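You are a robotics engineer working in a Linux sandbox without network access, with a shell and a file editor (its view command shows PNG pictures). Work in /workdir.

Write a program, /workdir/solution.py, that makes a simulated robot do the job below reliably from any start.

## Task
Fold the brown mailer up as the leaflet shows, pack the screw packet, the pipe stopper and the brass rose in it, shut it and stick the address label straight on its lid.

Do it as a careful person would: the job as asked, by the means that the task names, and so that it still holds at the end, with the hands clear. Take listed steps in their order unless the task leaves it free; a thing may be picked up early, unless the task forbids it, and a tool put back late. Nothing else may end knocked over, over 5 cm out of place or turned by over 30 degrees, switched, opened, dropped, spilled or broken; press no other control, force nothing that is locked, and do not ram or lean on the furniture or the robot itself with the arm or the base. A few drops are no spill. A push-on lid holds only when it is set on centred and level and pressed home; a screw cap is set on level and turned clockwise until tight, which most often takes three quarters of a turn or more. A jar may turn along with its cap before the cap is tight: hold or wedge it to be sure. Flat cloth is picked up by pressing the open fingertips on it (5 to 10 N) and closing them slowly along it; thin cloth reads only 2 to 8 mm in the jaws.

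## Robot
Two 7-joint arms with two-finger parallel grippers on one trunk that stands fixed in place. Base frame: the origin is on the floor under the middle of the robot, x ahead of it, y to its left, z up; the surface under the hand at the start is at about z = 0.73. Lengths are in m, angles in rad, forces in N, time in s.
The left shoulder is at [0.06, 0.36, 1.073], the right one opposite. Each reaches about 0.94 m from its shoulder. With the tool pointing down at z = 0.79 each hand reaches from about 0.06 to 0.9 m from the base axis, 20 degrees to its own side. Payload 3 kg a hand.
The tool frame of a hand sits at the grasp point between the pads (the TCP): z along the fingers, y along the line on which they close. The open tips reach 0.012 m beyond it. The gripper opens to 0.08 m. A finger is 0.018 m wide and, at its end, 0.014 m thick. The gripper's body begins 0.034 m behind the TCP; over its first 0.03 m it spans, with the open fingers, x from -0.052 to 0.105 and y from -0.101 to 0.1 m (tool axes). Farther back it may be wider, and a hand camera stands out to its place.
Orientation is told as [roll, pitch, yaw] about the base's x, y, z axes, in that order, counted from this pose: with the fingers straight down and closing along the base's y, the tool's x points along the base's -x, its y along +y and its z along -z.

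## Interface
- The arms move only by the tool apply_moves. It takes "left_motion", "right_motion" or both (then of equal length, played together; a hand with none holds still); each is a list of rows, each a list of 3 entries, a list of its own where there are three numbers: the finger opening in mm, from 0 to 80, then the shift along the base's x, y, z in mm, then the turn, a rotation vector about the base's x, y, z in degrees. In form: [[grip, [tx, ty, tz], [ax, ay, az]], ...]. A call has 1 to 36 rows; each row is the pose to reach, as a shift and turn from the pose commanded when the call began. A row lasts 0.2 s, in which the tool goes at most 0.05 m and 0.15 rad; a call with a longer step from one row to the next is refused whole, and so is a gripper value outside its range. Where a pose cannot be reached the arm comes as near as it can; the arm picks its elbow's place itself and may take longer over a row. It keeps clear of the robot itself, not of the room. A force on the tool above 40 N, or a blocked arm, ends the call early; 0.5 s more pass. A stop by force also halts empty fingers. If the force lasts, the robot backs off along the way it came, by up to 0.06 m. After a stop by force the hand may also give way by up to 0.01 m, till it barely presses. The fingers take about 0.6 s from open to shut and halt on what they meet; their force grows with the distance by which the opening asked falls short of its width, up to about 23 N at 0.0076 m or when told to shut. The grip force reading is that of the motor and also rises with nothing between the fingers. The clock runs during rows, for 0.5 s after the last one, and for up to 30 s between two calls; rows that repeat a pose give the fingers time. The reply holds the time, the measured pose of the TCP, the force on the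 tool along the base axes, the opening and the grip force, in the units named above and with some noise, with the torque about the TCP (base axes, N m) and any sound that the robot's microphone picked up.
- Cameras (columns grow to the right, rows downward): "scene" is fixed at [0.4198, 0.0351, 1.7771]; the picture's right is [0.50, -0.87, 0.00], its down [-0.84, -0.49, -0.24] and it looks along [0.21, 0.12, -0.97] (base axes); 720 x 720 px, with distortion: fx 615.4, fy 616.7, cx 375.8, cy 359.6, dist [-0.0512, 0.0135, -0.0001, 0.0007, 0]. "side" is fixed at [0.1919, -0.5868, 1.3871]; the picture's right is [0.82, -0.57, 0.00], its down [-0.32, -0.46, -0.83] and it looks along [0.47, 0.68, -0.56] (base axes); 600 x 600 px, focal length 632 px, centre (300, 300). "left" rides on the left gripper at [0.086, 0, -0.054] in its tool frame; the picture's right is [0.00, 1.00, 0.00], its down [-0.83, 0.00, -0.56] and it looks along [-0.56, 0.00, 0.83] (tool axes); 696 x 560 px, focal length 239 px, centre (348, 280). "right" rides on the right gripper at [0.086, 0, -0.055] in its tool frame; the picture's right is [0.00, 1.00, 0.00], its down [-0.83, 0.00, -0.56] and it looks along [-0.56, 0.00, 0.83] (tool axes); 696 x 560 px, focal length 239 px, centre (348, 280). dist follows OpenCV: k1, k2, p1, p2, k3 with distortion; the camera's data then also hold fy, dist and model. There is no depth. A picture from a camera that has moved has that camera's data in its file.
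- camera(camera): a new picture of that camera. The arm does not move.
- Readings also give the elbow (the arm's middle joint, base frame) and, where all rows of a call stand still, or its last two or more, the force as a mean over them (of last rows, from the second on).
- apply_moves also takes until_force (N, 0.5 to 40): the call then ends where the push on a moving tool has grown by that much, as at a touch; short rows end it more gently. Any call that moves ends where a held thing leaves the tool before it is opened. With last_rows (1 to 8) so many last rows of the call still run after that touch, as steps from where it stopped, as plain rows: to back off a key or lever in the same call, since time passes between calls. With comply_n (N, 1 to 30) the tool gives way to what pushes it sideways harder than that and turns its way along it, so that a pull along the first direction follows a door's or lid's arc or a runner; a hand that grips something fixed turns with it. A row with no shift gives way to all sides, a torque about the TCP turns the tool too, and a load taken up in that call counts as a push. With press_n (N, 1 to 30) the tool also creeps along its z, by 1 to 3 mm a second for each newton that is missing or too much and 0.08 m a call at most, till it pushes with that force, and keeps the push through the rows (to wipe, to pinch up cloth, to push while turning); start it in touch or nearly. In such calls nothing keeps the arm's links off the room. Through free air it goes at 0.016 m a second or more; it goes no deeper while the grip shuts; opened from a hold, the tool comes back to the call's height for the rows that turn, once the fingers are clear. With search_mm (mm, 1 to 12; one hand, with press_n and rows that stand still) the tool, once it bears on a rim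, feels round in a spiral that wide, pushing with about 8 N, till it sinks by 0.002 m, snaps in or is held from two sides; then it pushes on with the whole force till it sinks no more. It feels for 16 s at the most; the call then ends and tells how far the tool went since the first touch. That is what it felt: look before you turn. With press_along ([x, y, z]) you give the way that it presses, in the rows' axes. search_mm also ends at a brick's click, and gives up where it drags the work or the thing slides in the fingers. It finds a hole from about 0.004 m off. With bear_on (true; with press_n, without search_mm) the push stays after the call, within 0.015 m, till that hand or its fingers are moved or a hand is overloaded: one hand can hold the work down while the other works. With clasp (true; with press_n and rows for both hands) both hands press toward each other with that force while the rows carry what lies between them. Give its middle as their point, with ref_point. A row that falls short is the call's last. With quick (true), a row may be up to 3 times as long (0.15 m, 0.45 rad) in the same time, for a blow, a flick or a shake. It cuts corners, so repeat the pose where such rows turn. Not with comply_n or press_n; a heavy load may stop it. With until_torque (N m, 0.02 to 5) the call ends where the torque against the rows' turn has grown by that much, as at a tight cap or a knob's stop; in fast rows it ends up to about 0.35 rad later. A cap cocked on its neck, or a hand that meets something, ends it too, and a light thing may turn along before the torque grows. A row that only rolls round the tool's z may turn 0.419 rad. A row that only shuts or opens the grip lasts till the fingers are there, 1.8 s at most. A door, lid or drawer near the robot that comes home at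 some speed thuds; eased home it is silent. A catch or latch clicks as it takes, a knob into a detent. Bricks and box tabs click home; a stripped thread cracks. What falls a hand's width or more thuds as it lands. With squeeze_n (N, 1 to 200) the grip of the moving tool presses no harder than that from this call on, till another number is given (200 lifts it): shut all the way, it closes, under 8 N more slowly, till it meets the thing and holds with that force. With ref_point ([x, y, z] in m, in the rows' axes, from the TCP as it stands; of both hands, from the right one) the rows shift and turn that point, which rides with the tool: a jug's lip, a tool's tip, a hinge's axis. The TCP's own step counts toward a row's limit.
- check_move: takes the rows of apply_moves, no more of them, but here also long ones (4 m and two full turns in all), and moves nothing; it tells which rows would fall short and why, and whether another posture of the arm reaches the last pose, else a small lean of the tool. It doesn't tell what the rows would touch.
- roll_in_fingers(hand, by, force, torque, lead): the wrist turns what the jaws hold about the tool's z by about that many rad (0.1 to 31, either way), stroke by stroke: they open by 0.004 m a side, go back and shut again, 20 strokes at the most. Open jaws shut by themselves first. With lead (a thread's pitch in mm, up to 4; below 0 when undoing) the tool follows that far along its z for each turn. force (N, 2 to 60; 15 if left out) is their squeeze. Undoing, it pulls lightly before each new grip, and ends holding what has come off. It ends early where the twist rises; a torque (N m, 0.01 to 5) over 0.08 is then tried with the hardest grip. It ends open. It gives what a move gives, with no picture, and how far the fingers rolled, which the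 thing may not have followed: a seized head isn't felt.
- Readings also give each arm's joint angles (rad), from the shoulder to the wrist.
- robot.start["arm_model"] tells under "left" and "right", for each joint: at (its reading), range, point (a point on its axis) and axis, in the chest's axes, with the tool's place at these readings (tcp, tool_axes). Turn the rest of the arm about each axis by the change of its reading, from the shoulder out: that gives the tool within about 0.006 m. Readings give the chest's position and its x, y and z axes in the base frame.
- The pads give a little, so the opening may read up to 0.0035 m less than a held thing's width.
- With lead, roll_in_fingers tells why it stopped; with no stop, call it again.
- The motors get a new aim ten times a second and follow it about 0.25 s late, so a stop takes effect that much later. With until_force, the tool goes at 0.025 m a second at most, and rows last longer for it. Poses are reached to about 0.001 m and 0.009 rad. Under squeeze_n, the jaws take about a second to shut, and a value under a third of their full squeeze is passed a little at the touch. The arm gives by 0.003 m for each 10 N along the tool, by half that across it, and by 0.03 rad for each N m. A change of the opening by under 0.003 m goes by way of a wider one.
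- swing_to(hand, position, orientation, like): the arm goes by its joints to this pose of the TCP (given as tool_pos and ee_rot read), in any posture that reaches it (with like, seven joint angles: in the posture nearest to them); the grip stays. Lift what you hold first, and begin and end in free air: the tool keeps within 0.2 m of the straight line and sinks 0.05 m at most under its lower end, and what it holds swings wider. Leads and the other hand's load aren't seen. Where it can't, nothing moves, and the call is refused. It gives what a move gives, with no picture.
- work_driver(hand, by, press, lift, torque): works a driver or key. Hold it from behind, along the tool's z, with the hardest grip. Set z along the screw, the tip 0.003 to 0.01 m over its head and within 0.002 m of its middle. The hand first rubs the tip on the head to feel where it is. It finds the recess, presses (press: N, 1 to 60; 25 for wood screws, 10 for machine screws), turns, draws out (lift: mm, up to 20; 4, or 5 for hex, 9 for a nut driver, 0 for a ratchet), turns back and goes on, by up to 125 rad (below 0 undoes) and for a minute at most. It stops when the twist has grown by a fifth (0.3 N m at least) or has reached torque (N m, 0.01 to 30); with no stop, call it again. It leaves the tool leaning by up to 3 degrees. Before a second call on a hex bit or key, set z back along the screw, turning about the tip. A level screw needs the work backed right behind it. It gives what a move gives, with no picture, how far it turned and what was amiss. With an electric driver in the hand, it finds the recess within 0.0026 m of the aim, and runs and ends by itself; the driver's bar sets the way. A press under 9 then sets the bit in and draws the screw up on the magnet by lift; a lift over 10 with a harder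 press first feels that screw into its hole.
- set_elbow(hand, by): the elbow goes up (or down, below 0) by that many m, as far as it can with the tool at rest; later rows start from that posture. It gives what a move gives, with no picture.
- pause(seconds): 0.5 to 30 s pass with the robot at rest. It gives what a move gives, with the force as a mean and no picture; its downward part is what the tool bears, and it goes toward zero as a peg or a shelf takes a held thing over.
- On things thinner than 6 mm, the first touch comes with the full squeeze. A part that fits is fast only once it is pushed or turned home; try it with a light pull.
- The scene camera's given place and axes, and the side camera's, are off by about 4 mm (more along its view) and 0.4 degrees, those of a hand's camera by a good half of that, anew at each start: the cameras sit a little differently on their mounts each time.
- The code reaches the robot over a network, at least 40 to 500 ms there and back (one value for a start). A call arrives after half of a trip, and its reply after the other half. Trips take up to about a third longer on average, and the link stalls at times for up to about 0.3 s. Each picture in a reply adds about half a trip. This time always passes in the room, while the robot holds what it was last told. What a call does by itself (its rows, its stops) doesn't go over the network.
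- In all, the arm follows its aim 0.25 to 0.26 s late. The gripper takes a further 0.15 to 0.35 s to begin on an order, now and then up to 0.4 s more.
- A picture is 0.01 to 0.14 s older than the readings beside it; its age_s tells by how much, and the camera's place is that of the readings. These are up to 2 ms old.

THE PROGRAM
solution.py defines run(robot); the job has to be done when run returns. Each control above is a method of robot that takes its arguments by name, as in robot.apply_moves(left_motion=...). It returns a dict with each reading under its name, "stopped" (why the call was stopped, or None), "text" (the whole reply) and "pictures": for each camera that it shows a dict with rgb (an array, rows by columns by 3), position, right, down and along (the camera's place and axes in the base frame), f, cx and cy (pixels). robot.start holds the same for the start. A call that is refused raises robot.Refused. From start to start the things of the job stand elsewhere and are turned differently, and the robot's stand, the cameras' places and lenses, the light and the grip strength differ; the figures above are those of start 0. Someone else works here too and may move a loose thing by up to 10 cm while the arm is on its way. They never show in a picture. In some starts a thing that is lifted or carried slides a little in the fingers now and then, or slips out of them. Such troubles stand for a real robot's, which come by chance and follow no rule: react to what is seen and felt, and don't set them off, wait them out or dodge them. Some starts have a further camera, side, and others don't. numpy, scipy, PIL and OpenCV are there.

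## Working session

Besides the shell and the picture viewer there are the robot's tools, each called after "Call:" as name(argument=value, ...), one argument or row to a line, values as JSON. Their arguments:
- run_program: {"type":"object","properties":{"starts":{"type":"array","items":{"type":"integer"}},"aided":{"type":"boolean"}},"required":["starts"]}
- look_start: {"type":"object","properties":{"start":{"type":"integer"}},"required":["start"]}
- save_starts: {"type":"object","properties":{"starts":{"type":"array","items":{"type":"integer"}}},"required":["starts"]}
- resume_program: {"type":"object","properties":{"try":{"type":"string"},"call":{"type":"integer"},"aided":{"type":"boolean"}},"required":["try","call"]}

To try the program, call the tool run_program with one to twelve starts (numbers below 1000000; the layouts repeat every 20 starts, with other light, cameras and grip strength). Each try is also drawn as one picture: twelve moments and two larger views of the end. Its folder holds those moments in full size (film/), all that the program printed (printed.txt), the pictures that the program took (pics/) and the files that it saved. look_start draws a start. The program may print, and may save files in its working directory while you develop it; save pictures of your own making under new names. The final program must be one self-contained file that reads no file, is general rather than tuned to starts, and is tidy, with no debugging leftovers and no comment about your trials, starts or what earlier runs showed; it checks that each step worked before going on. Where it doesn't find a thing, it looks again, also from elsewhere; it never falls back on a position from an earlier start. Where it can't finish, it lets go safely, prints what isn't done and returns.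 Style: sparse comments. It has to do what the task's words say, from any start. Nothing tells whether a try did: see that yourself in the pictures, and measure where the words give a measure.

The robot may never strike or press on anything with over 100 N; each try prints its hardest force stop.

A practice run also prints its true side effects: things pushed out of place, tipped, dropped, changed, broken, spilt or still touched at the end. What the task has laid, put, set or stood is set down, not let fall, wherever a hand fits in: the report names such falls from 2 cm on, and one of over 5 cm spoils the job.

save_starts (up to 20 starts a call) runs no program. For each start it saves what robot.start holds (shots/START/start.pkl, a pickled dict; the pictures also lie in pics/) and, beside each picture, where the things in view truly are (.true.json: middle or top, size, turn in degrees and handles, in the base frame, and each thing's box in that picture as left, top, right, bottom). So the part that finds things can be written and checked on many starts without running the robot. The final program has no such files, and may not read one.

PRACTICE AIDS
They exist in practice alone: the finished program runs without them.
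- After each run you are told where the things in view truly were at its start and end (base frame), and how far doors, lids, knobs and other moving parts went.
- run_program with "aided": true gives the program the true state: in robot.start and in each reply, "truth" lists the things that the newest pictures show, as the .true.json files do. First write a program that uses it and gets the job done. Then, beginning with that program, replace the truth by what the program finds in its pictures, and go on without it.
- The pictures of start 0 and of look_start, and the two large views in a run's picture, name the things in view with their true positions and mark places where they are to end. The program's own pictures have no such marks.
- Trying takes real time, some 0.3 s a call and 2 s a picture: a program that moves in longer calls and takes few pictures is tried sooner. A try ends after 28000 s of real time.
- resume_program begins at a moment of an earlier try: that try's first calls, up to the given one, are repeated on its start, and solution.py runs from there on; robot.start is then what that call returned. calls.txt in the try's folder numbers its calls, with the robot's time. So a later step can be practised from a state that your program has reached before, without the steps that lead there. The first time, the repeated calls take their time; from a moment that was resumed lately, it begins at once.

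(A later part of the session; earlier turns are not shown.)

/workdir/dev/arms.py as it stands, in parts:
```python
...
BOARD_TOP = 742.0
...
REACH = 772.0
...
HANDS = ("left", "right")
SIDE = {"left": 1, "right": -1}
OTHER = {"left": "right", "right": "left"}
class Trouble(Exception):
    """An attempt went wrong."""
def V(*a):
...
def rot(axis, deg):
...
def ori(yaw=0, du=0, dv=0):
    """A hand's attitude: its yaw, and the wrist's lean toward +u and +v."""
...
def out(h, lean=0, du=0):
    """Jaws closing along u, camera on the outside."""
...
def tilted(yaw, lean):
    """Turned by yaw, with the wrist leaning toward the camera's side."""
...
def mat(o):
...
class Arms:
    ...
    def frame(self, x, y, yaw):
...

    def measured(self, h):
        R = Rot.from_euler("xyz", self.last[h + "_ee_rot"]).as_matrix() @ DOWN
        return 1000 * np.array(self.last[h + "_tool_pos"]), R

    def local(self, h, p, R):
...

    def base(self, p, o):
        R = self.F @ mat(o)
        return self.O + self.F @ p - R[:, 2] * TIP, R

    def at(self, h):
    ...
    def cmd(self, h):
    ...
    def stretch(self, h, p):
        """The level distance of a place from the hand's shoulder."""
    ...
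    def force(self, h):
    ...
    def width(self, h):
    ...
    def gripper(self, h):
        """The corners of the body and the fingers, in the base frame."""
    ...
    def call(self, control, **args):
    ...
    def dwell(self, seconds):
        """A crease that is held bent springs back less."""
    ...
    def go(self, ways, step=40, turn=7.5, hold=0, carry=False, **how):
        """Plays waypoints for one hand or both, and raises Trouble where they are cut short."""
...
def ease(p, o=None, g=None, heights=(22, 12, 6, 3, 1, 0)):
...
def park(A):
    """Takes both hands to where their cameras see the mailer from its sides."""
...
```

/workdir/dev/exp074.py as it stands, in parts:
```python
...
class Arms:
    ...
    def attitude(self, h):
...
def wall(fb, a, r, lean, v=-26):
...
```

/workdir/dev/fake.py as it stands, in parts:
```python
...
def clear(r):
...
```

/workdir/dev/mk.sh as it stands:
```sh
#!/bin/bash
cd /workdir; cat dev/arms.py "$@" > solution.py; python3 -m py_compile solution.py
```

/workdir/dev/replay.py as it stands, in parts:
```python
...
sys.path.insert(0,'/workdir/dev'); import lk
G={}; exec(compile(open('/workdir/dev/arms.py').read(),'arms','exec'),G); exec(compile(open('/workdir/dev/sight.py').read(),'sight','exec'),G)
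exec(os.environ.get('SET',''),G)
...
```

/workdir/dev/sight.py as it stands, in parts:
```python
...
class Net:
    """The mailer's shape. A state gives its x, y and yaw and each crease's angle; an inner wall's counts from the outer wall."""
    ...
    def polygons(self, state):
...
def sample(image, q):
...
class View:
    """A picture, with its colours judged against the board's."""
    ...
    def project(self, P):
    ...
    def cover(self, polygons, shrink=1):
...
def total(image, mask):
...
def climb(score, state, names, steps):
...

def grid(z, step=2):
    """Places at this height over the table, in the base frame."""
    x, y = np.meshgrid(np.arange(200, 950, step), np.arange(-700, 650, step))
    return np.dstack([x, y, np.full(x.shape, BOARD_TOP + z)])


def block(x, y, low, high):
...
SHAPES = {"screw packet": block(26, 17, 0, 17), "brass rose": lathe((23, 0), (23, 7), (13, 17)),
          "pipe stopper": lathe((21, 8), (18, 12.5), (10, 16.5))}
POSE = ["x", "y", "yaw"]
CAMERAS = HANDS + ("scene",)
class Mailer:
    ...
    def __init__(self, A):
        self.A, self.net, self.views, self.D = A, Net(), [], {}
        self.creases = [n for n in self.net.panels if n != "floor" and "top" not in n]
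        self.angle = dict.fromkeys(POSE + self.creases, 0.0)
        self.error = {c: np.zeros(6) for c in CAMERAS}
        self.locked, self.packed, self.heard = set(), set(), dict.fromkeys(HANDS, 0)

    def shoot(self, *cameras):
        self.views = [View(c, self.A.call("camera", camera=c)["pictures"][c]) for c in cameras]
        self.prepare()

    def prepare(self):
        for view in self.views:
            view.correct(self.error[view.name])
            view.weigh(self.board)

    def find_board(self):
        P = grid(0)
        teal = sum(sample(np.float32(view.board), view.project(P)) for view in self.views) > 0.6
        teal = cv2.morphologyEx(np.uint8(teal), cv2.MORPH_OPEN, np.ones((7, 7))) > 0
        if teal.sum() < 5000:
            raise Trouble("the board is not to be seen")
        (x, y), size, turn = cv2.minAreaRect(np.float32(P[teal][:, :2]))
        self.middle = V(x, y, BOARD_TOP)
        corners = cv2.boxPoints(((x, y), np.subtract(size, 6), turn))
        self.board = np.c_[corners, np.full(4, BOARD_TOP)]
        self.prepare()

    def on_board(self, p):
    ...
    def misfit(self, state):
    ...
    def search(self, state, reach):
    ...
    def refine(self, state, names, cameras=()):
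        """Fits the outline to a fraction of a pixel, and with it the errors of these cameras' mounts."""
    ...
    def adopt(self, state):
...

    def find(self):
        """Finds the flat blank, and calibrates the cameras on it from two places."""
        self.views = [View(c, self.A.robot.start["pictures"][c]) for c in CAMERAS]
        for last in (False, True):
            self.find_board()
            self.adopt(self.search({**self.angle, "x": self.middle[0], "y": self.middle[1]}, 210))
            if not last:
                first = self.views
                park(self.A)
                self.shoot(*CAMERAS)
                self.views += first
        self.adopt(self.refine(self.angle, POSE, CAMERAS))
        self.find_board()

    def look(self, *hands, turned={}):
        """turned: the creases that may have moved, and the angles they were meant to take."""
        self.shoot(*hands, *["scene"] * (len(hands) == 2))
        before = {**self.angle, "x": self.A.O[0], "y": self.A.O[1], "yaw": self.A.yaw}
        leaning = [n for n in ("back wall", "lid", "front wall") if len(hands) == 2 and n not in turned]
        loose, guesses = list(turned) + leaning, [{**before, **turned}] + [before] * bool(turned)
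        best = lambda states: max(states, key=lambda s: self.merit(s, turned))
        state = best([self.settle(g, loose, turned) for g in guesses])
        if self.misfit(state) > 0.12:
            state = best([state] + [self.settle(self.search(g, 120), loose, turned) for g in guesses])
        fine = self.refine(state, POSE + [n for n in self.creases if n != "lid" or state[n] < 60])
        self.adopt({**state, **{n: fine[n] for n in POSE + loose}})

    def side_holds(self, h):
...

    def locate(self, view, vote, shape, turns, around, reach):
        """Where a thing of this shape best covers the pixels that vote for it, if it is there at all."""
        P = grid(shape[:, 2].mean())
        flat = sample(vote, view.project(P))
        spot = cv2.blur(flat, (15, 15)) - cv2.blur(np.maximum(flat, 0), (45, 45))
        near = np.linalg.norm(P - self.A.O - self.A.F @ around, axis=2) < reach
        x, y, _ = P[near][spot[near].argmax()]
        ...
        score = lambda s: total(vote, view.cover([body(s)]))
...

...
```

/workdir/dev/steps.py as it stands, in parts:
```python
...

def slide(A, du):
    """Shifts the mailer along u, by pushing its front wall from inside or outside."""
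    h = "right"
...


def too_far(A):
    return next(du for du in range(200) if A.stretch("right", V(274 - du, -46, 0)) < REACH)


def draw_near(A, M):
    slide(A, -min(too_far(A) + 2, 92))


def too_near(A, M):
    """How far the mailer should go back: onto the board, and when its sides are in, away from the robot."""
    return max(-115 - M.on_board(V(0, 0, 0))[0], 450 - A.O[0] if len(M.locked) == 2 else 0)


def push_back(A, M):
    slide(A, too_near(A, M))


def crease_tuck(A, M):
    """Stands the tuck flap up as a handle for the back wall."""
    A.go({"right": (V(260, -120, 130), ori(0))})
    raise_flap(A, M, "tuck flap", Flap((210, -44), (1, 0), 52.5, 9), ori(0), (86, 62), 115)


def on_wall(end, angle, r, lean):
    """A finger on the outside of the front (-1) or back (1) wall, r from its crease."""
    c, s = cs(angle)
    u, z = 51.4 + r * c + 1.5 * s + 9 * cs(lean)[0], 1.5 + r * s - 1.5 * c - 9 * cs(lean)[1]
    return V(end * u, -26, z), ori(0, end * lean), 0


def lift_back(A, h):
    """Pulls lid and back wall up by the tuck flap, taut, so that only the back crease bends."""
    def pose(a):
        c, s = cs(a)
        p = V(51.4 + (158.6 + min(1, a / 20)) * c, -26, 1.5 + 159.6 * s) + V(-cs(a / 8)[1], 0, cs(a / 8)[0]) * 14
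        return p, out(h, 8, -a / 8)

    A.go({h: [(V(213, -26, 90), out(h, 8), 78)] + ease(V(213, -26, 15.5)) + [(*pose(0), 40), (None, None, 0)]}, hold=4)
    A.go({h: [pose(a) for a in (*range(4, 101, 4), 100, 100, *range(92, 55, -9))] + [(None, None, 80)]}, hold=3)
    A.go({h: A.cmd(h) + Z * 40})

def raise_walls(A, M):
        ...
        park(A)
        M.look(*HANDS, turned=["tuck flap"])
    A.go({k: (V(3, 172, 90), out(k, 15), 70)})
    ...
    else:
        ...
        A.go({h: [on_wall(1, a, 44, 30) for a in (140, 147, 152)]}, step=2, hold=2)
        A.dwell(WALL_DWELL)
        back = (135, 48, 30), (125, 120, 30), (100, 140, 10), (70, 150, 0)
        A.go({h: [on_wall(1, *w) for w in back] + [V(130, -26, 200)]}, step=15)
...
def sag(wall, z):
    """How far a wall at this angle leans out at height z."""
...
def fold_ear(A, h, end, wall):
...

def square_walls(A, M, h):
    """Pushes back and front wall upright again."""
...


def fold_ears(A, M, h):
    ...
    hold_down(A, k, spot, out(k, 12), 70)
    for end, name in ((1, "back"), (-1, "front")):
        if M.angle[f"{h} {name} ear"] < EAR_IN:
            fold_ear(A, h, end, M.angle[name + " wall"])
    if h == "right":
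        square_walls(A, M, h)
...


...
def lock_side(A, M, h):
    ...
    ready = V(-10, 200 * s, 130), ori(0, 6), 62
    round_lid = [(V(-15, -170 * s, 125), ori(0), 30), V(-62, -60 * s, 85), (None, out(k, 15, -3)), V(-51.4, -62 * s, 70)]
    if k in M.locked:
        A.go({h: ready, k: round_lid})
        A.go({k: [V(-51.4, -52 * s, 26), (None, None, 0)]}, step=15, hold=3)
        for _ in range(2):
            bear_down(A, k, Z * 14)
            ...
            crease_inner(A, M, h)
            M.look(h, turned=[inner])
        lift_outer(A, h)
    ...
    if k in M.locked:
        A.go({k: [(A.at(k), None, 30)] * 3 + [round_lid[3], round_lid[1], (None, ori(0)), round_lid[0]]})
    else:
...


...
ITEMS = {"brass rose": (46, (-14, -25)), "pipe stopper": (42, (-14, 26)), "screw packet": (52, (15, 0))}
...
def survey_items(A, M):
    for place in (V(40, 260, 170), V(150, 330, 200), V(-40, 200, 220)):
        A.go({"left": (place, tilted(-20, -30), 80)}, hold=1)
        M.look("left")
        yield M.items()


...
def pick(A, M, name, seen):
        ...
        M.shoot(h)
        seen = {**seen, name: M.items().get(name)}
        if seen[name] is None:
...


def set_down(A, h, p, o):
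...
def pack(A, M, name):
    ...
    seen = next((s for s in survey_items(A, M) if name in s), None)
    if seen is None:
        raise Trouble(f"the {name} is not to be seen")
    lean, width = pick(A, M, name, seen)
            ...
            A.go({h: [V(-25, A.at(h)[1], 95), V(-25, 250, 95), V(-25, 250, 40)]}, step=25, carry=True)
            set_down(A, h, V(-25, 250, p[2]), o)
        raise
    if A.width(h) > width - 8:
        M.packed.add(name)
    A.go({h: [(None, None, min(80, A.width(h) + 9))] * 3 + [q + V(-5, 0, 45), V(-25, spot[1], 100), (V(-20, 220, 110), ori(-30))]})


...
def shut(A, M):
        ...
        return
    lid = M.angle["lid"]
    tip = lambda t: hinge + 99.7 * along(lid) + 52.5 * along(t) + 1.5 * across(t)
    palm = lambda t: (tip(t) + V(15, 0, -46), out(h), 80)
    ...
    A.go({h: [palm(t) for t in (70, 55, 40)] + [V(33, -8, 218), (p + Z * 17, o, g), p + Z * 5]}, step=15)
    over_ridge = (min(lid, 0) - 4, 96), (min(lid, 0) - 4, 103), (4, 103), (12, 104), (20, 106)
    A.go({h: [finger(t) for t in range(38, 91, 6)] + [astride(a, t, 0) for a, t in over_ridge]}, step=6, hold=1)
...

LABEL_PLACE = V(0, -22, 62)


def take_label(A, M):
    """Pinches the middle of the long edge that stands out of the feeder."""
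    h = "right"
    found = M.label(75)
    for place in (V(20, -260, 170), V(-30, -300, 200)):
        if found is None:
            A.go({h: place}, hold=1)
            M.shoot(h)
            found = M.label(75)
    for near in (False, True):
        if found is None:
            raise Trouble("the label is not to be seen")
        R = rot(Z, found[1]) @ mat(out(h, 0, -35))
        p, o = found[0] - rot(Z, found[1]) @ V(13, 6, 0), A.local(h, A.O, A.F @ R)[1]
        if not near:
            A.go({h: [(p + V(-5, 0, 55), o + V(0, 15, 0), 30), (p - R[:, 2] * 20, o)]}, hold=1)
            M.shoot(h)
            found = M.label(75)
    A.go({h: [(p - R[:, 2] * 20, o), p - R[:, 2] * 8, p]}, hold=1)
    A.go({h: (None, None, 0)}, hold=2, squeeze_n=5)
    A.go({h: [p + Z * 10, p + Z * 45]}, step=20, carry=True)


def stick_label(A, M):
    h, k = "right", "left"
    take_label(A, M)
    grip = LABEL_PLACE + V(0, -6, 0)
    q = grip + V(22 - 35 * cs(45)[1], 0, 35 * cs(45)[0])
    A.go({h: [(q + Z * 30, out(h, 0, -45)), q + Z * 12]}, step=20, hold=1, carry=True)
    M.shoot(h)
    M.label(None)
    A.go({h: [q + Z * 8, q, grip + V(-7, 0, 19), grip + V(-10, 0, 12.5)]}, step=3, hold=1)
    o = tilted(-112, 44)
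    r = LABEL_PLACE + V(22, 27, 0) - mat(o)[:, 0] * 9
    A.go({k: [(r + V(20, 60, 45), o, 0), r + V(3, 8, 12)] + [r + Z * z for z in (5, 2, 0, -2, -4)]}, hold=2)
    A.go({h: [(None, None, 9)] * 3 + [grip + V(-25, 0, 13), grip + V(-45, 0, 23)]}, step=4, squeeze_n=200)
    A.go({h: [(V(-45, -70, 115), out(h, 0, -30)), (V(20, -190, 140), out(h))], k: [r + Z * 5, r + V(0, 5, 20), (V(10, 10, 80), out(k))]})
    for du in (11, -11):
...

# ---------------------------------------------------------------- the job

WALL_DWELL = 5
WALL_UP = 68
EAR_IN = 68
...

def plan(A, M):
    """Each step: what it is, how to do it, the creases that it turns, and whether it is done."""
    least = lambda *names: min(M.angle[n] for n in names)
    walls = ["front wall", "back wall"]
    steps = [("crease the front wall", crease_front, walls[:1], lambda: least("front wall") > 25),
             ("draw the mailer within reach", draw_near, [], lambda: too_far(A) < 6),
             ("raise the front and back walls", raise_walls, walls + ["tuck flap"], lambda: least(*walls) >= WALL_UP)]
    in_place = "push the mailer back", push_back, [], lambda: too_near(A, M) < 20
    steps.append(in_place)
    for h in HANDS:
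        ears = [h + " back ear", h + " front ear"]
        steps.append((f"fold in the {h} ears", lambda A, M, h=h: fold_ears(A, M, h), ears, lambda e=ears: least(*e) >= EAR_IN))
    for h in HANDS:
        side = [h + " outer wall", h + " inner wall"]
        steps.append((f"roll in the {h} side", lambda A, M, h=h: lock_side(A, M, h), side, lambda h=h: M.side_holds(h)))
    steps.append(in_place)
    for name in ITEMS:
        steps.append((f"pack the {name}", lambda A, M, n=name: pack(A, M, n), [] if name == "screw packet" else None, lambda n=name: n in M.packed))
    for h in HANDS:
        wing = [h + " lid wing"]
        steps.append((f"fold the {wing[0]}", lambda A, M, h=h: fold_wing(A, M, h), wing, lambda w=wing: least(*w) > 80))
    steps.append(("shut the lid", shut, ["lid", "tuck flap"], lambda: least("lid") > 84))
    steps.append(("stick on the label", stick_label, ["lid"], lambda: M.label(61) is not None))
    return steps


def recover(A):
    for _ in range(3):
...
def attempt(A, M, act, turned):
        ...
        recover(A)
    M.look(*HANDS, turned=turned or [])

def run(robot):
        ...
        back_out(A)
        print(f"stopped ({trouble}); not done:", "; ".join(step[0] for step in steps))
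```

```bash
cd /workdir && cp dev/steps.py dev/old/steps081.py && cp dev/sight.py dev/old/sight_a.py && python3 - <<'E'
s=open('dev/sight.py').read()
def rep(a,b,n=1):
    global s
    assert s.count(a)>=1,a
    s=s.replace(a,b)
def between(a,b,new):
    global s
    i=s.index(a); j=s.index(b,i) if b else len(s); s=s[:i]+new+s[j:]
rep('''def grid(z, step=2):
    """Places at this height over the table, in the base frame."""
    x, y = np.meshgrid(np.arange(200, 950, step), np.arange(-700, 650, step))
    return np.dstack([x, y, np.full(x.shape, BOARD_TOP + z)])
''','''def grid(reach, z):
    x, y = np.meshgrid(*[np.arange(-reach, reach + 1, 2)] * 2)
    return np.dstack([x, y, np.full(x.shape, z)])
''')
rep("P = grid(0)","P = grid(680, BOARD_TOP) + X * 550")
rep("self.A, self.net, self.views, self.D = A, Net(), [], {}","self.A, self.net, self.views, self.latest, self.label_at = A, Net(), [], {}, None")
rep("self.locked, self.packed, self.heard = set(), set(), dict.fromkeys(HANDS, 0)","self.locked, self.packed, self.slipped, self.heard = set(), set(), set(), dict.fromkeys(HANDS, 0)")
between("    def shoot(self","    def prepare",'''    def shoot(self, *cameras):
        self.views = [View(c, self.A.call("camera", camera=c)["pictures"][c]) for c in cameras]
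        self.prepare()
        for view in self.views:
            view.hands = view.cover(self.A.gripper("left") + self.A.gripper("right"))
            self.latest[view.name] = view

''')
between("    def find(self","    def look(self",'''    def find(self):
        """Finds the flat blank, and calibrates the cameras on it from two places."""
        first = self.views = [View(c, self.A.robot.start["pictures"][c]) for c in CAMERAS]
        for tries in range(4):
            self.find_board()
            self.adopt(self.search({**self.angle, "x": self.middle[0], "y": self.middle[1]}, 210))
            if tries and self.misfit(self.angle) < 0.1:
                self.adopt(self.refine(self.angle, POSE, CAMERAS))
                return self.find_board()
            park(self.A)
            self.shoot(*CAMERAS)
            self.views += first * (tries == 0)
        raise Trouble("the flat mailer is not to be seen")

''')
between("    def locate(self",None,'''    def locate(self, view, vote, shape, turns, around, reach, tilt=0):
        """How far from `around`, and how turned, a shape best covers the pixels that vote for it."""
        origin, plane = self.A.O + self.A.F @ around, self.A.F @ rot(Y, tilt)
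        P = grid(reach + 44, shape[:, 2].mean())
        flat = sample(vote, view.project(P @ plane.T + origin))
        spot = cv2.blur(flat, (15, 15)) - cv2.blur(np.maximum(flat, 0), (45, 45))
        near = np.hypot(P[..., 0], P[..., 1]) < reach
        x, y, _ = P[near][spot[near].argmax()]
        body = lambda s, k=1: (shape * (k, k, 1) @ rot(Z, s["yaw"]).T + V(s["x"], s["y"], 0)) @ plane.T + origin
        score = lambda s: total(vote, view.cover([body(s)]))
        rough = [climb(score, {"x": x, "y": y, "yaw": yaw}, POSE[:2], (8, 4)) for yaw in turns]
        s = climb(score, max(rough, key=score), POSE[:2 + (len(turns) > 1)], (8, 4, 2, 1, 0.5))
        area, mask = cv2.contourArea(cv2.convexHull(np.float32(view.project(body(s))))), view.cover([body(s)])
        beyond = total(np.maximum(vote, 0), view.cover([body(s, 1.5)]) & ~mask)
        if score(s) > 0.35 * area and beyond < 0.3 * area:
            return V(s["x"], s["y"], 0), s["yaw"], mask

    def items(self, around=V(100, 270, 0), reach=310):
        """The loose items' places in the left hand's newest picture, and the packet's turn."""
        view, found = self.latest["left"], {}
        free = cv2.dilate(view.cover(self.net.polygons(self.angle)) | view.hands, np.ones((7, 7))) == 0
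        blue, yellow, inside = view.blue > 0.14, (view.blue < -0.3) & ~view.card, view.over_board
        warm, grey = yellow | view.card, ~(view.board | view.card | blue | yellow)
        for name, yes, no in (("screw packet", blue, view.board & (view.blue < 0.08) | warm),
                              ("brass rose", yellow | warm & inside, view.board | blue),
                              ("pipe stopper", grey & inside, ~grey & inside)):
            turns = range(0, 180, 30) if name == "screw packet" else [0]
            seen = name not in self.packed and self.locate(view, (np.float32(yes) - no) * free, SHAPES[name], turns, around, reach)
            if seen:
                free &= cv2.dilate(seen[2], np.ones((5, 5))) == 0
                found[name] = around + seen[0], seen[1] if len(turns) > 1 else None
        return found

    def label(self, h, around, reach, tilt=0):
        """The label's offset from `around` and its turn, in that hand's newest picture."""
        view = self.latest[h]
        white = ~view.board & ~view.card & (view.light > 0.4) & view.over_board
        vote = np.float32(white * 1.7 - 0.7) * (view.hands == 0)
        seen = self.locate(view, vote, block(22, 40, 0, 0), (-30, 0, 30), around, reach, tilt)
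        return seen and seen[:2]

    def label_on_feeder(self, h="right"):
        around = V(50, -340, 75)
        seen = self.label(h, around, 190)
        if seen:
            self.label_at = self.A.O + self.A.F @ (around + seen[0])
            return around + seen[0], seen[1]
''')
open('dev/sight.py','w').write(s)

s=open('dev/steps.py').read()
between("def slide(A, du)","def crease_tuck",'''def too_far(A):
    return next(du for du in range(200) if A.stretch("right", V(274 - du, -46, 0)) < REACH)


def draw_near(A, M):
    """Pulls the blank toward the robot by its creased front wall."""
    h, p, du = "right", V(-46.5, 0, 7), min(too_far(A) + 2, 92)
    A.go({h: [(V(-45, -120, 130), ori(0), 76), p + V(12, 0, 70)] + ease(p + X * 12)})
    A.go({h: p - X * du}, step=8, hold=1)
    A.shift(-du * A.F[:, 0])
    A.go({h: [p + X * 12, p + V(12, 0, 90), V(-35, -170, 120)]})


def pinch_front(A, M, k, other={}):
    """Takes hold of the front wall, coming in under the lid."""
    s, u = SIDE[k], -51.4 - sag(M.angle["front wall"], 42)
    A.go({k: [(V(-15, 170 * s, 125), ori(0), 34), V(-62, 60 * s, 85), (None, out(k, 15, -3)), V(u, 62 * s, 70)], **other})
    A.go({k: [V(u, 52 * s, 26), (V(-52, 52 * s, 26), None, 0)]}, step=15, hold=3)
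    if not 1 < A.width(k) < 9:
        raise Trouble("the front wall was not gripped")


def leave_front(A, k):
    s = SIDE[k]
    A.go({k: [(A.at(k), None, 30)] * 3 + [V(-55, 62 * s, 70), V(-62, 60 * s, 85), (None, ori(0)), V(-15, 170 * s, 125)]})


def misplacement(A, M):
    """How far the mailer should go, to be on the board and to leave the hands room by the feeder and the robot."""
    M.label_on_feeder()
    least_x, gap = ((0, 298), (425, 372), (450, 315))[len(M.locked)]
    dx = max(0, -115 - M.on_board(V(0, 0, 0))[0], least_x - A.O[0])
    dy = M.label_at[1] + gap - A.O[1]
    if len(M.locked) < 2:
        dy = max(dy, 0)
    if M.locked:
        dy = min([dy] + [max(0, p[1] - 125) for p, _ in M.items().values() if -95 < p[0] < 90 + dx])
    return V(dx, dy, -A.yaw * bool(M.locked))


def reposition(A, M):
    k, move = "left", misplacement(A, M)
    pinch_front(A, M, k)
    p = A.cmd(k)
    A.shift(move, move[2])
    A.go({k: (p, out(k, 15, -3)), "right": (V(20, -200, 160), out("right"))}, step=8, turn=2, hold=1)
    leave_front(A, k)


''')
rep("A.dwell(WALL_DWELL)\n        back","A.dwell(6)\n        back"); rep("A.dwell(WALL_DWELL)","A.dwell(8)"); rep("WALL_DWELL = 5\n","")
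rep('M.look(*HANDS, turned=["tuck flap"])','M.look(*HANDS, turned={"tuck flap": 56})')
rep('''    for end, name in ((1, "back"), (-1, "front")):
        if M.angle[f"{h} {name} ear"] < EAR_IN:
            fold_ear(A, h, end, M.angle[name + " wall"])
''','''    if M.angle[h + " back ear"] < EAR_IN:
        fold_ear(A, h, 1, M.angle["back wall"])
    if M.angle[h + " front ear"] < EAR_IN:
        if M.angle["front wall"] > 79:
            lean_front(A, h)
        fold_ear(A, h, -1, min(M.angle["front wall"], 76))
''')
rep('''def square_walls(A, M, h):''','''def lean_front(A, h):
    """Tips the front wall outward, so that the corner of its ear cannot dig into the floor."""
    v = 66 * SIDE[h]
    A.go({h: [(V(-15, 125 * SIDE[h], 95), ori(0, -7), 0), V(-30, v, 85), V(-30, v, 44)]}, step=25)
    A.go({h: [V(-60, v, 42), V(-60, v, 42), V(-40, v, 48), V(-40, v, 80)]}, step=12)


def square_walls(A, M, h):''')
between("    round_lid = [","        for _ in range(2):",'''    if k in M.locked:
        pinch_front(A, M, k, {h: ready})
''')
rep("M.look(h, turned=[inner])","M.look(h, turned={inner: 72})")
rep('''        A.go({k: [(A.at(k), None, 30)] * 3 + [round_lid[3], round_lid[1], (None, ori(0)), round_lid[0]]})''','''        leave_front(A, k)''')
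rep('''    for place in (V(40, 260, 170), V(150, 330, 200), V(-40, 200, 220)):
        A.go({"left": (place, tilted(-20, -30), 80)}, hold=1)
''','''    for place in (V(40, 260, 170), V(140, 330, 200), V(150, 210, 230), V(-30, 330, 150)):
        A.go({"left": (place, tilted(-20, -30), 80)}, hold=1)
''')
rep("M.items().get(name)","M.items(p, 130).get(name)")
rep('''    if seen is None:
        raise Trouble(f"the {name} is not to be seen")''','''    if seen is None and name in M.slipped:
        return M.packed.add(name)
    if seen is None:
        raise Trouble(f"the {name} is not to be seen")''')
rep('''            set_down(A, h, V(-25, 250, p[2]), o)
        raise
    if A.width(h) > width - 8:
        M.packed.add(name)
''','''            set_down(A, h, V(-25, 250, p[2]), o)
        elif A.at(h)[1] < 80:
            M.slipped.add(name)
        raise
    (M.packed if A.width(h) > width - 8 else M.slipped).add(name)
''')
rep('''    lid = M.angle["lid"]
''','''    lid = M.angle["lid"] + 1.6 * (M.angle["back wall"] - 90)
''')
rep("over_ridge = (min(lid, 0) - 4, 96), (min(lid, 0) - 4, 103), (4, 103)","over_ridge = (min(lid, 0) - 9, 96), (min(lid, 0) - 8, 104), (4, 103)")
between("LABEL_PLACE = ","# ---------------------------------------------------------------- the job",'''LABEL_PLACE = V(0, -22, 62)


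def seek_label(A, M):
    found = M.label_on_feeder()
    for place in (V(20, -280, 180), V(60, -360, 230), V(-20, -250, 250)):
        if found is None:
            A.go({"right": place}, hold=1)
            M.shoot("right")
            found = M.label_on_feeder()
    if found is None:
        raise Trouble("the label is not to be seen")
    return found


def take_label(A, M, h, found):
    """Pinches the long edge that stands out of the feeder."""
    for _ in range(3):
        R = rot(Z, found[1]) @ mat(out(h, 0, -35))
        p, o = found[0] - rot(Z, found[1]) @ V(13, -6 * SIDE[h], 0), A.attitude(h, R)
        A.go({h: [(p + V(-5, 0, 55), o + V(0, 15, 0), 30), (p - R[:, 2] * 24, o)]}, hold=1)
        M.shoot(h)
        before, found = found, M.label_on_feeder(h)
        if found is None:
            break
        shift = found[0] - before[0]
        if np.linalg.norm(shift) < 6:
            p = p + shift / 2
            A.go({h: [p - R[:, 2] * 8, p]}, hold=1)
            A.go({h: (None, None, 0)}, hold=2, squeeze_n=5)
            A.go({h: p + Z * 14}, step=7, hold=1)
            if np.linalg.norm(A.force(h)) > 6:
                raise Trouble("the label does not come off")
            return A.go({h: p + V(10, 30, 45)}, step=20)
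        A.go({h: p + V(-5, 0, 55)})
    raise Trouble("the label is not where it was")


def stick_label(A, M):
    """One hand lays the label down from its far edge, the other pins it and then presses it on all over."""
    found = seek_label(A, M)
    h = "right" if A.stretch("right", found[0]) > 410 else "left"
    k, s = OTHER[h], -SIDE[h]
    if h == "left":
        A.go({k: [V(60, -260, 190), V(130, -510, 200)]})
    take_label(A, M, h, found)
    grip, R = LABEL_PLACE - Y * 6 * s, mat(out(h, 0, -45))
    over = grip + V(-3, 0, 50)
    A.go({h: [(over + Z * 15, out(h, 0, -45)), over]}, step=20)
    seen = None
    for place in (V(125, 30 * s, 130), V(135, 70 * s, 110)):
        if seen is None:
            A.go({k: [(V(120, 190 * s, 160), ori(-150 * s), 80), place]}, hold=1)
            M.shoot(k)
            seen = M.label(k, over + R[:, 2] * 13 + Y * 6 * s, 35, 50)
    if seen is None:
        raise Trouble("the label is not in the fingers")
    dx, dy, _ = rot(Z, -seen[1]) @ (seen[0] + V(13, 6 * s, 0)) - V(13, 6 * s, 0)
    held, grip = A.attitude(h, rot(rot(Y, 45) @ Z, -seen[1]) @ R), grip - V(dx, dy, 0)
    q = grip + V(22 + dx, 0, 0) - R[:, 2] * (35 + dx)
    o = tilted(-112 * s, 44)
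    r = LABEL_PLACE + V(22, 27 * s, 0) - mat(o)[:, 0] * 9
    A.go({h: [(q + Z * 20, held), q + Z * 12], k: [V(120, 150 * s, 150), (r + V(20, 60 * s, 45), o, 0)]}, step=25)
    A.go({h: [q + Z * 8, q, grip + V(-7, 0, 19), grip + V(-10, 0, 12.5)]}, step=3, hold=1)
    A.go({k: [r + V(3, 8 * s, 12)] + [r + Z * z for z in (5, 2, 0, -2, -4)]}, hold=2)
    A.go({h: [(None, None, 9)] * 3 + [grip + V(-25, 0, 13), grip + V(-45, 0, 23)]}, step=4, squeeze_n=200)
    A.go({h: [(V(-35, -70 * s, 105), out(h, 0, -30)), (V(20, -200 * s, 140), out(h))],
          k: [r + Z * 5, r + V(0, 5 * s, 20), (LABEL_PLACE + V(10, 32 * s, 18), out(k))]})
    for du in (11, -11):
        A.go({k: [LABEL_PLACE + V(du, dv * s, z) for dv in (31, 15, 0, -15, -31) for z in (5, 0, -4.5, -4.5, 5)]})


''')
between("def plan(A, M)","def recover",'''def plan(A, M):
    """Each step: what it is, how to do it, the angles that it should give, and whether it is done."""
    least = lambda names: min(M.angle[n] for n in names)
    with_ = lambda act, arg: lambda A, M: act(A, M, arg)
    walls = {"front wall": 86, "back wall": 86}
    in_place = "set the mailer in place", reposition, {}, lambda: (abs(misplacement(A, M)) < (18, 12, 4)).all()
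    steps = [("find the label", seek_label, {}, lambda: M.label_at is not None or M.label_on_feeder()),
             ("crease the front wall", crease_front, {"front wall": 34}, lambda: M.angle["front wall"] > 22),
             ("draw the mailer within reach", draw_near, {}, lambda: too_far(A) < 6),
             ("raise the front and back walls", raise_walls, {**walls, "tuck flap": 30}, lambda: least(walls) >= WALL_UP)]
    for h in HANDS:
        ears = {h + " back ear": 86, h + " front ear": 86}
        steps += [in_place, (f"fold in the {h} ears", with_(fold_ears, h), ears, lambda e=ears: least(e) >= EAR_IN)]
    for h in HANDS:
        side = {h + " outer wall": 90, h + " inner wall": 178}
        steps += [in_place, (f"roll in the {h} side", with_(lock_side, h), side, lambda h=h: M.side_holds(h))]
    steps.append(in_place)
    for name in ITEMS:
        steps.append((f"pack the {name}", with_(pack, name), {} if name == "screw packet" else None, lambda n=name: n in M.packed))
    for h in HANDS:
        wing = {h + " lid wing": 90}
        steps.append((f"fold the {h} lid wing", with_(fold_wing, h), wing, lambda w=wing: least(w) > 80))
    return steps + [("shut the lid", shut, {"lid": 91, "tuck flap": 88}, lambda: M.angle["lid"] > 84),
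                    ("stick on the label", stick_label, {"lid": 91}, lambda: M.label("right", LABEL_PLACE - Z * 2, 60))]


''')
rep("turned=turned or [])","turned=turned or {})")
rep('''"; ".join(step[0] for step in steps))''','''"; ".join(step[0] for step in steps if step[1] is not reposition))''')
open('dev/steps.py','w').write(s)

s=open('dev/arms.py').read()
rep('''    def measured(self''','''    def shift(self, by, turn=0):
        self.frame(*(self.O + by)[:2], self.yaw + turn)

    def measured(self''')
rep('''    def base(self, p, o)''','''    def attitude(self, h, R):
        return self.local(h, self.O, self.F @ R)[1]

    def base(self, p, o)''')
open('dev/arms.py','w').write(s)
E
cat > dev/log.py <<'E'


# ---- development logging
import pickle, builtins, sys as _sys
LOG = open("moves.txt", "w")
STEP, GOT, COUNT, ATTEMPTS = [""], {}, [0], 3
_ab = lambda n: "".join(w[0] for w in n.split())
def print(*a, **k):
    if "file" in k: return builtins.print(*a, **k, flush=True)
    builtins.print("  P", *a, file=LOG, flush=True)
    if not str(a[0]).startswith("trying"): builtins.print(" ".join(map(str, a))[:110])
def _wrap(owner, name):
    def deco(f):
        old = owner[name] if isinstance(owner, dict) else getattr(owner, name)
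        new = lambda *a, **k: f(old, *a, **k)
        owner.__setitem__(name, new) if isinstance(owner, dict) else setattr(owner, name, new)
    return deco
@_wrap(Arms, "call")
def _(old, A, control, **k):
    r = old(A, control, **k)
    if control == "camera": GOT[k["camera"]] = r
    if control == "swing_to": print("  swing", k["hand"], file=LOG)
    return r
def _truth(): return {t["name"]: t for r in GOT.values() for t in r.get("truth", [])}
def _dump(M, tag, turned, before, was):
    A, T, s = M.A, _truth(), ""
    pics = {c: {**p, "rgb": cv2.imencode(".png", p["rgb"])[1]} for r in GOT.values() for c, p in r["pictures"].items()}
    pickle.dump(dict(tag=tag, step=STEP[0], turned=turned, pics=pics, truth=T, before=before, after=dict(M.angle), was=was, error=M.error, board=getattr(M, "board", None),
                     hands={h: (*A.measured(h), A.width(h)) for h in HANDS}, locked=set(M.locked), packed=set(M.packed), sure={}), open(f"look{COUNT[0]:02d}.pkl", "wb"))
    for n in M.creases:
        t = T.get("brown mailer " + n, {}).get("now")
        if t is not None and "inner" in n: t = t + T["brown mailer " + n.replace("inner wall", "wall top")]["now"] if "brown mailer " + n.replace("inner wall", "wall top") in T else None
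        bad = t is not None and abs(t - M.angle[n]) > 7 and t > 15 and tag == "look" and n != "tuck flap"
        if abs(M.angle[n] - before[n]) > 4.5 or n in turned or bad: s += f" {_ab(n)}{M.angle[n]:.0f}" + (f"!{t:.0f}" if bad else "")
    m = T.get("brown mailer")
    if tag == "look":
        d = np.round(np.r_[A.O[:2] - was[:2], A.yaw - was[2]]).astype(int)
        if abs(d).max() > 3: s += f" d{d.tolist()}"
        if m and abs(A.O[:2] - np.array(m["centre"][:2]) * 1000).max() > 2.6: s += f" E{np.round(A.O[:2] - np.array(m['centre'][:2]) * 1000, 1).tolist()}"
        if M.misfit(M.angle) > 0.08: s += f" mis{M.misfit(M.angle):.2f}"
    print(f"  {tag}{COUNT[0]} {STEP[0]} t{A.last['clock']:.0f} c{A.clicks}" + s.replace(", ", ","), file=LOG)
    COUNT[0] += 1
@_wrap(Mailer, "shoot")
def _(old, M, *cams):
    GOT.clear(); old(M, *cams)
    if _sys._getframe(2).f_code.co_name != "look": _dump(M, "shoot", {}, M.angle, (*M.A.O[:2], M.A.yaw))
@_wrap(Mailer, "look")
def _(old, M, *hands, turned={}):
    before, was = dict(M.angle), (*M.A.O[:2], M.A.yaw)
    old(M, *hands, turned=turned); _dump(M, "look", turned, before, was)
@_wrap(Mailer, "find")
def _(old, M):
    GOT["start"] = M.A.robot.start; _dump(M, "start", {}, M.angle, (0, 0, 0)); old(M)
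@_wrap(Mailer, "label")
def _(old, M, h, around, reach, tilt=0):
    r = old(M, h, around, reach, tilt); t = _truth().get("address label")
    if STEP[0].startswith(("stick", "seek")):
        print("  label", r and (np.round(r[0][:2], 1).tolist(), float(r[1])), t and (np.round(M.A.F.T @ (np.array(t["centre"]) * 1000 - M.A.O) - around).astype(int).tolist(), round(t["yaw"] + 90 - M.A.yaw), t["tilt"]), file=LOG)
    return r
@_wrap(globals(), "attempt")
def _(old, A, M, act, turned):
    STEP[0] = act.__name__ if act.__name__ != "<lambda>" else " ".join(getattr(c.cell_contents, "__name__", c.cell_contents) for c in act.__closure__)
    print(STEP[0], file=LOG); old(A, M, act, turned)
@_wrap(Arms, "go")
def _(old, A, ways, *a, **k):
    f = _sys._getframe(2); where = f"{f.f_code.co_name}:{f.f_lineno}"
    if f.f_code.co_name == "bear_down": where = f"{f.f_back.f_code.co_name}:bear"
    try: old(A, ways, *a, **k)
    except Trouble as e:
        print("  !", where, str(e)[:200], [np.round(A.at(h)).astype(int).tolist() for h in ways], file=LOG); raise
    finally:
        s = f"{where} t{A.last['clock']:.0f} c{A.clicks}"
        for h in HANDS:
            s += f" |{h[0].upper() if h in ways else h[0]} {np.round(A.at(h), 1).tolist()} d{np.round(A.cmd(h) - A.at(h)).astype(int).tolist()} F{np.round(A.force(h)).astype(int).tolist()} w{A.width(h):.0f}"
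            if h in ways: s += f" e{A.last[h + '_elbow'][2]:.2f} q" + ",".join(f"{x:.1f}" for x in A.last[h + "_joint angles"][3:])
        extra = [l[:220] for l in A.last["text"].split("\n") if not l.startswith(("clock", "left_", "right_", "chest", "left joints", "right joints", "stops so far"))]
        print(s.replace(", ", ","), *extra, file=LOG)
E
bash dev/mk.sh dev/sight.py dev/steps.py dev/log.py && wc -l solution.py; grep -h '^lock_side' runs/081_start{57,42,48}/moves.txt | grep -i '|L \[-5[0-9]' | cut -c1-170 | head -8
```

```text
1347 solution.py
lock_side:490 t429 c1 |L [-51.6,61.7,69.6] d[0,0,0] F[0,0,0] w30 e1.14 q2.0,-1.4,0.9,-0.0 |R [-10.0,-199.6,130.4] d[0,0,0] F[0,-1,0] w62 e1.26 q2.5,-1.1,1.1,0.8 stops so 
lock_side:491 t432 c1 |L [-51.6,50.9,26.5] d[0,1,-1] F[0,-1,1] w3 e1.12 q1.9,-1.5,0.8,-0.0 |r [-10.0,-199.7,130.4] d[0,0,0] F[0,0,0] w62 stops so far: 1, the hardest at 4
lock_side:bear t433 c1 |L [-51.4,50.6,26.3] d[0,1,-5] F[-1,2,10] w3 e1.12 q1.9,-1.5,0.8,-0.0 |r [-10.1,-199.6,130.5] d[0,0,0] F[0,0,0] w62 stops so far: 1, the hardest at
lock_side:bear t434 c1 |L [-51.4,50.6,26.2] d[0,2,-6] F[1,0,14] w3 e1.12 q1.9,-1.5,0.8,-0.0 |r [-10.1,-199.7,130.5] d[0,0,0] F[1,0,0] w62 stops so far: 1, the hardest at 
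lock_side:510 t498 c1 |l [-53.3,48.5,25.5] d[0,2,-6] F[1,0,12] w3 |R [-11.4,-86.8,25.2] d[-1,2,-1] F[2,-3,5] w9 e1.23 q2.4,-1.5,0.8,1.2 stops so far: 1, the hardest at 43
lock_side:511 t499 c1 |l [-52.4,48.4,25.6] d[-1,2,-6] F[2,0,12] w3 |R [-6.1,-85.8,23.1] d[1,0,-1] F[-4,-1,5] w9 e1.22 q2.4,-1.4,0.9,1.1 stops so far: 1, the hardest at 43
lock_side:519 t501 c2 |l [-52.4,48.4,25.6] d[-1,2,-6] F[1,-1,11] w3 |R [-5.3,-85.7,19.3] d[0,0,-3] F[0,-2,9] w9 e1.21 q2.4,-1.4,0.9,1.2 heard: click stops so far: 1, the 
lock_side:519 t503 c2 |l [-52.4,48.5,25.6] d[-1,2,-6] F[2,-2,12] w3 |R [-5.0,-85.8,16.2] d[0,0,-5] F[-2,-2,16] w9 e1.21 q2.4,-1.4,0.9,1.2 stops so far: 1, the hardest at 
```

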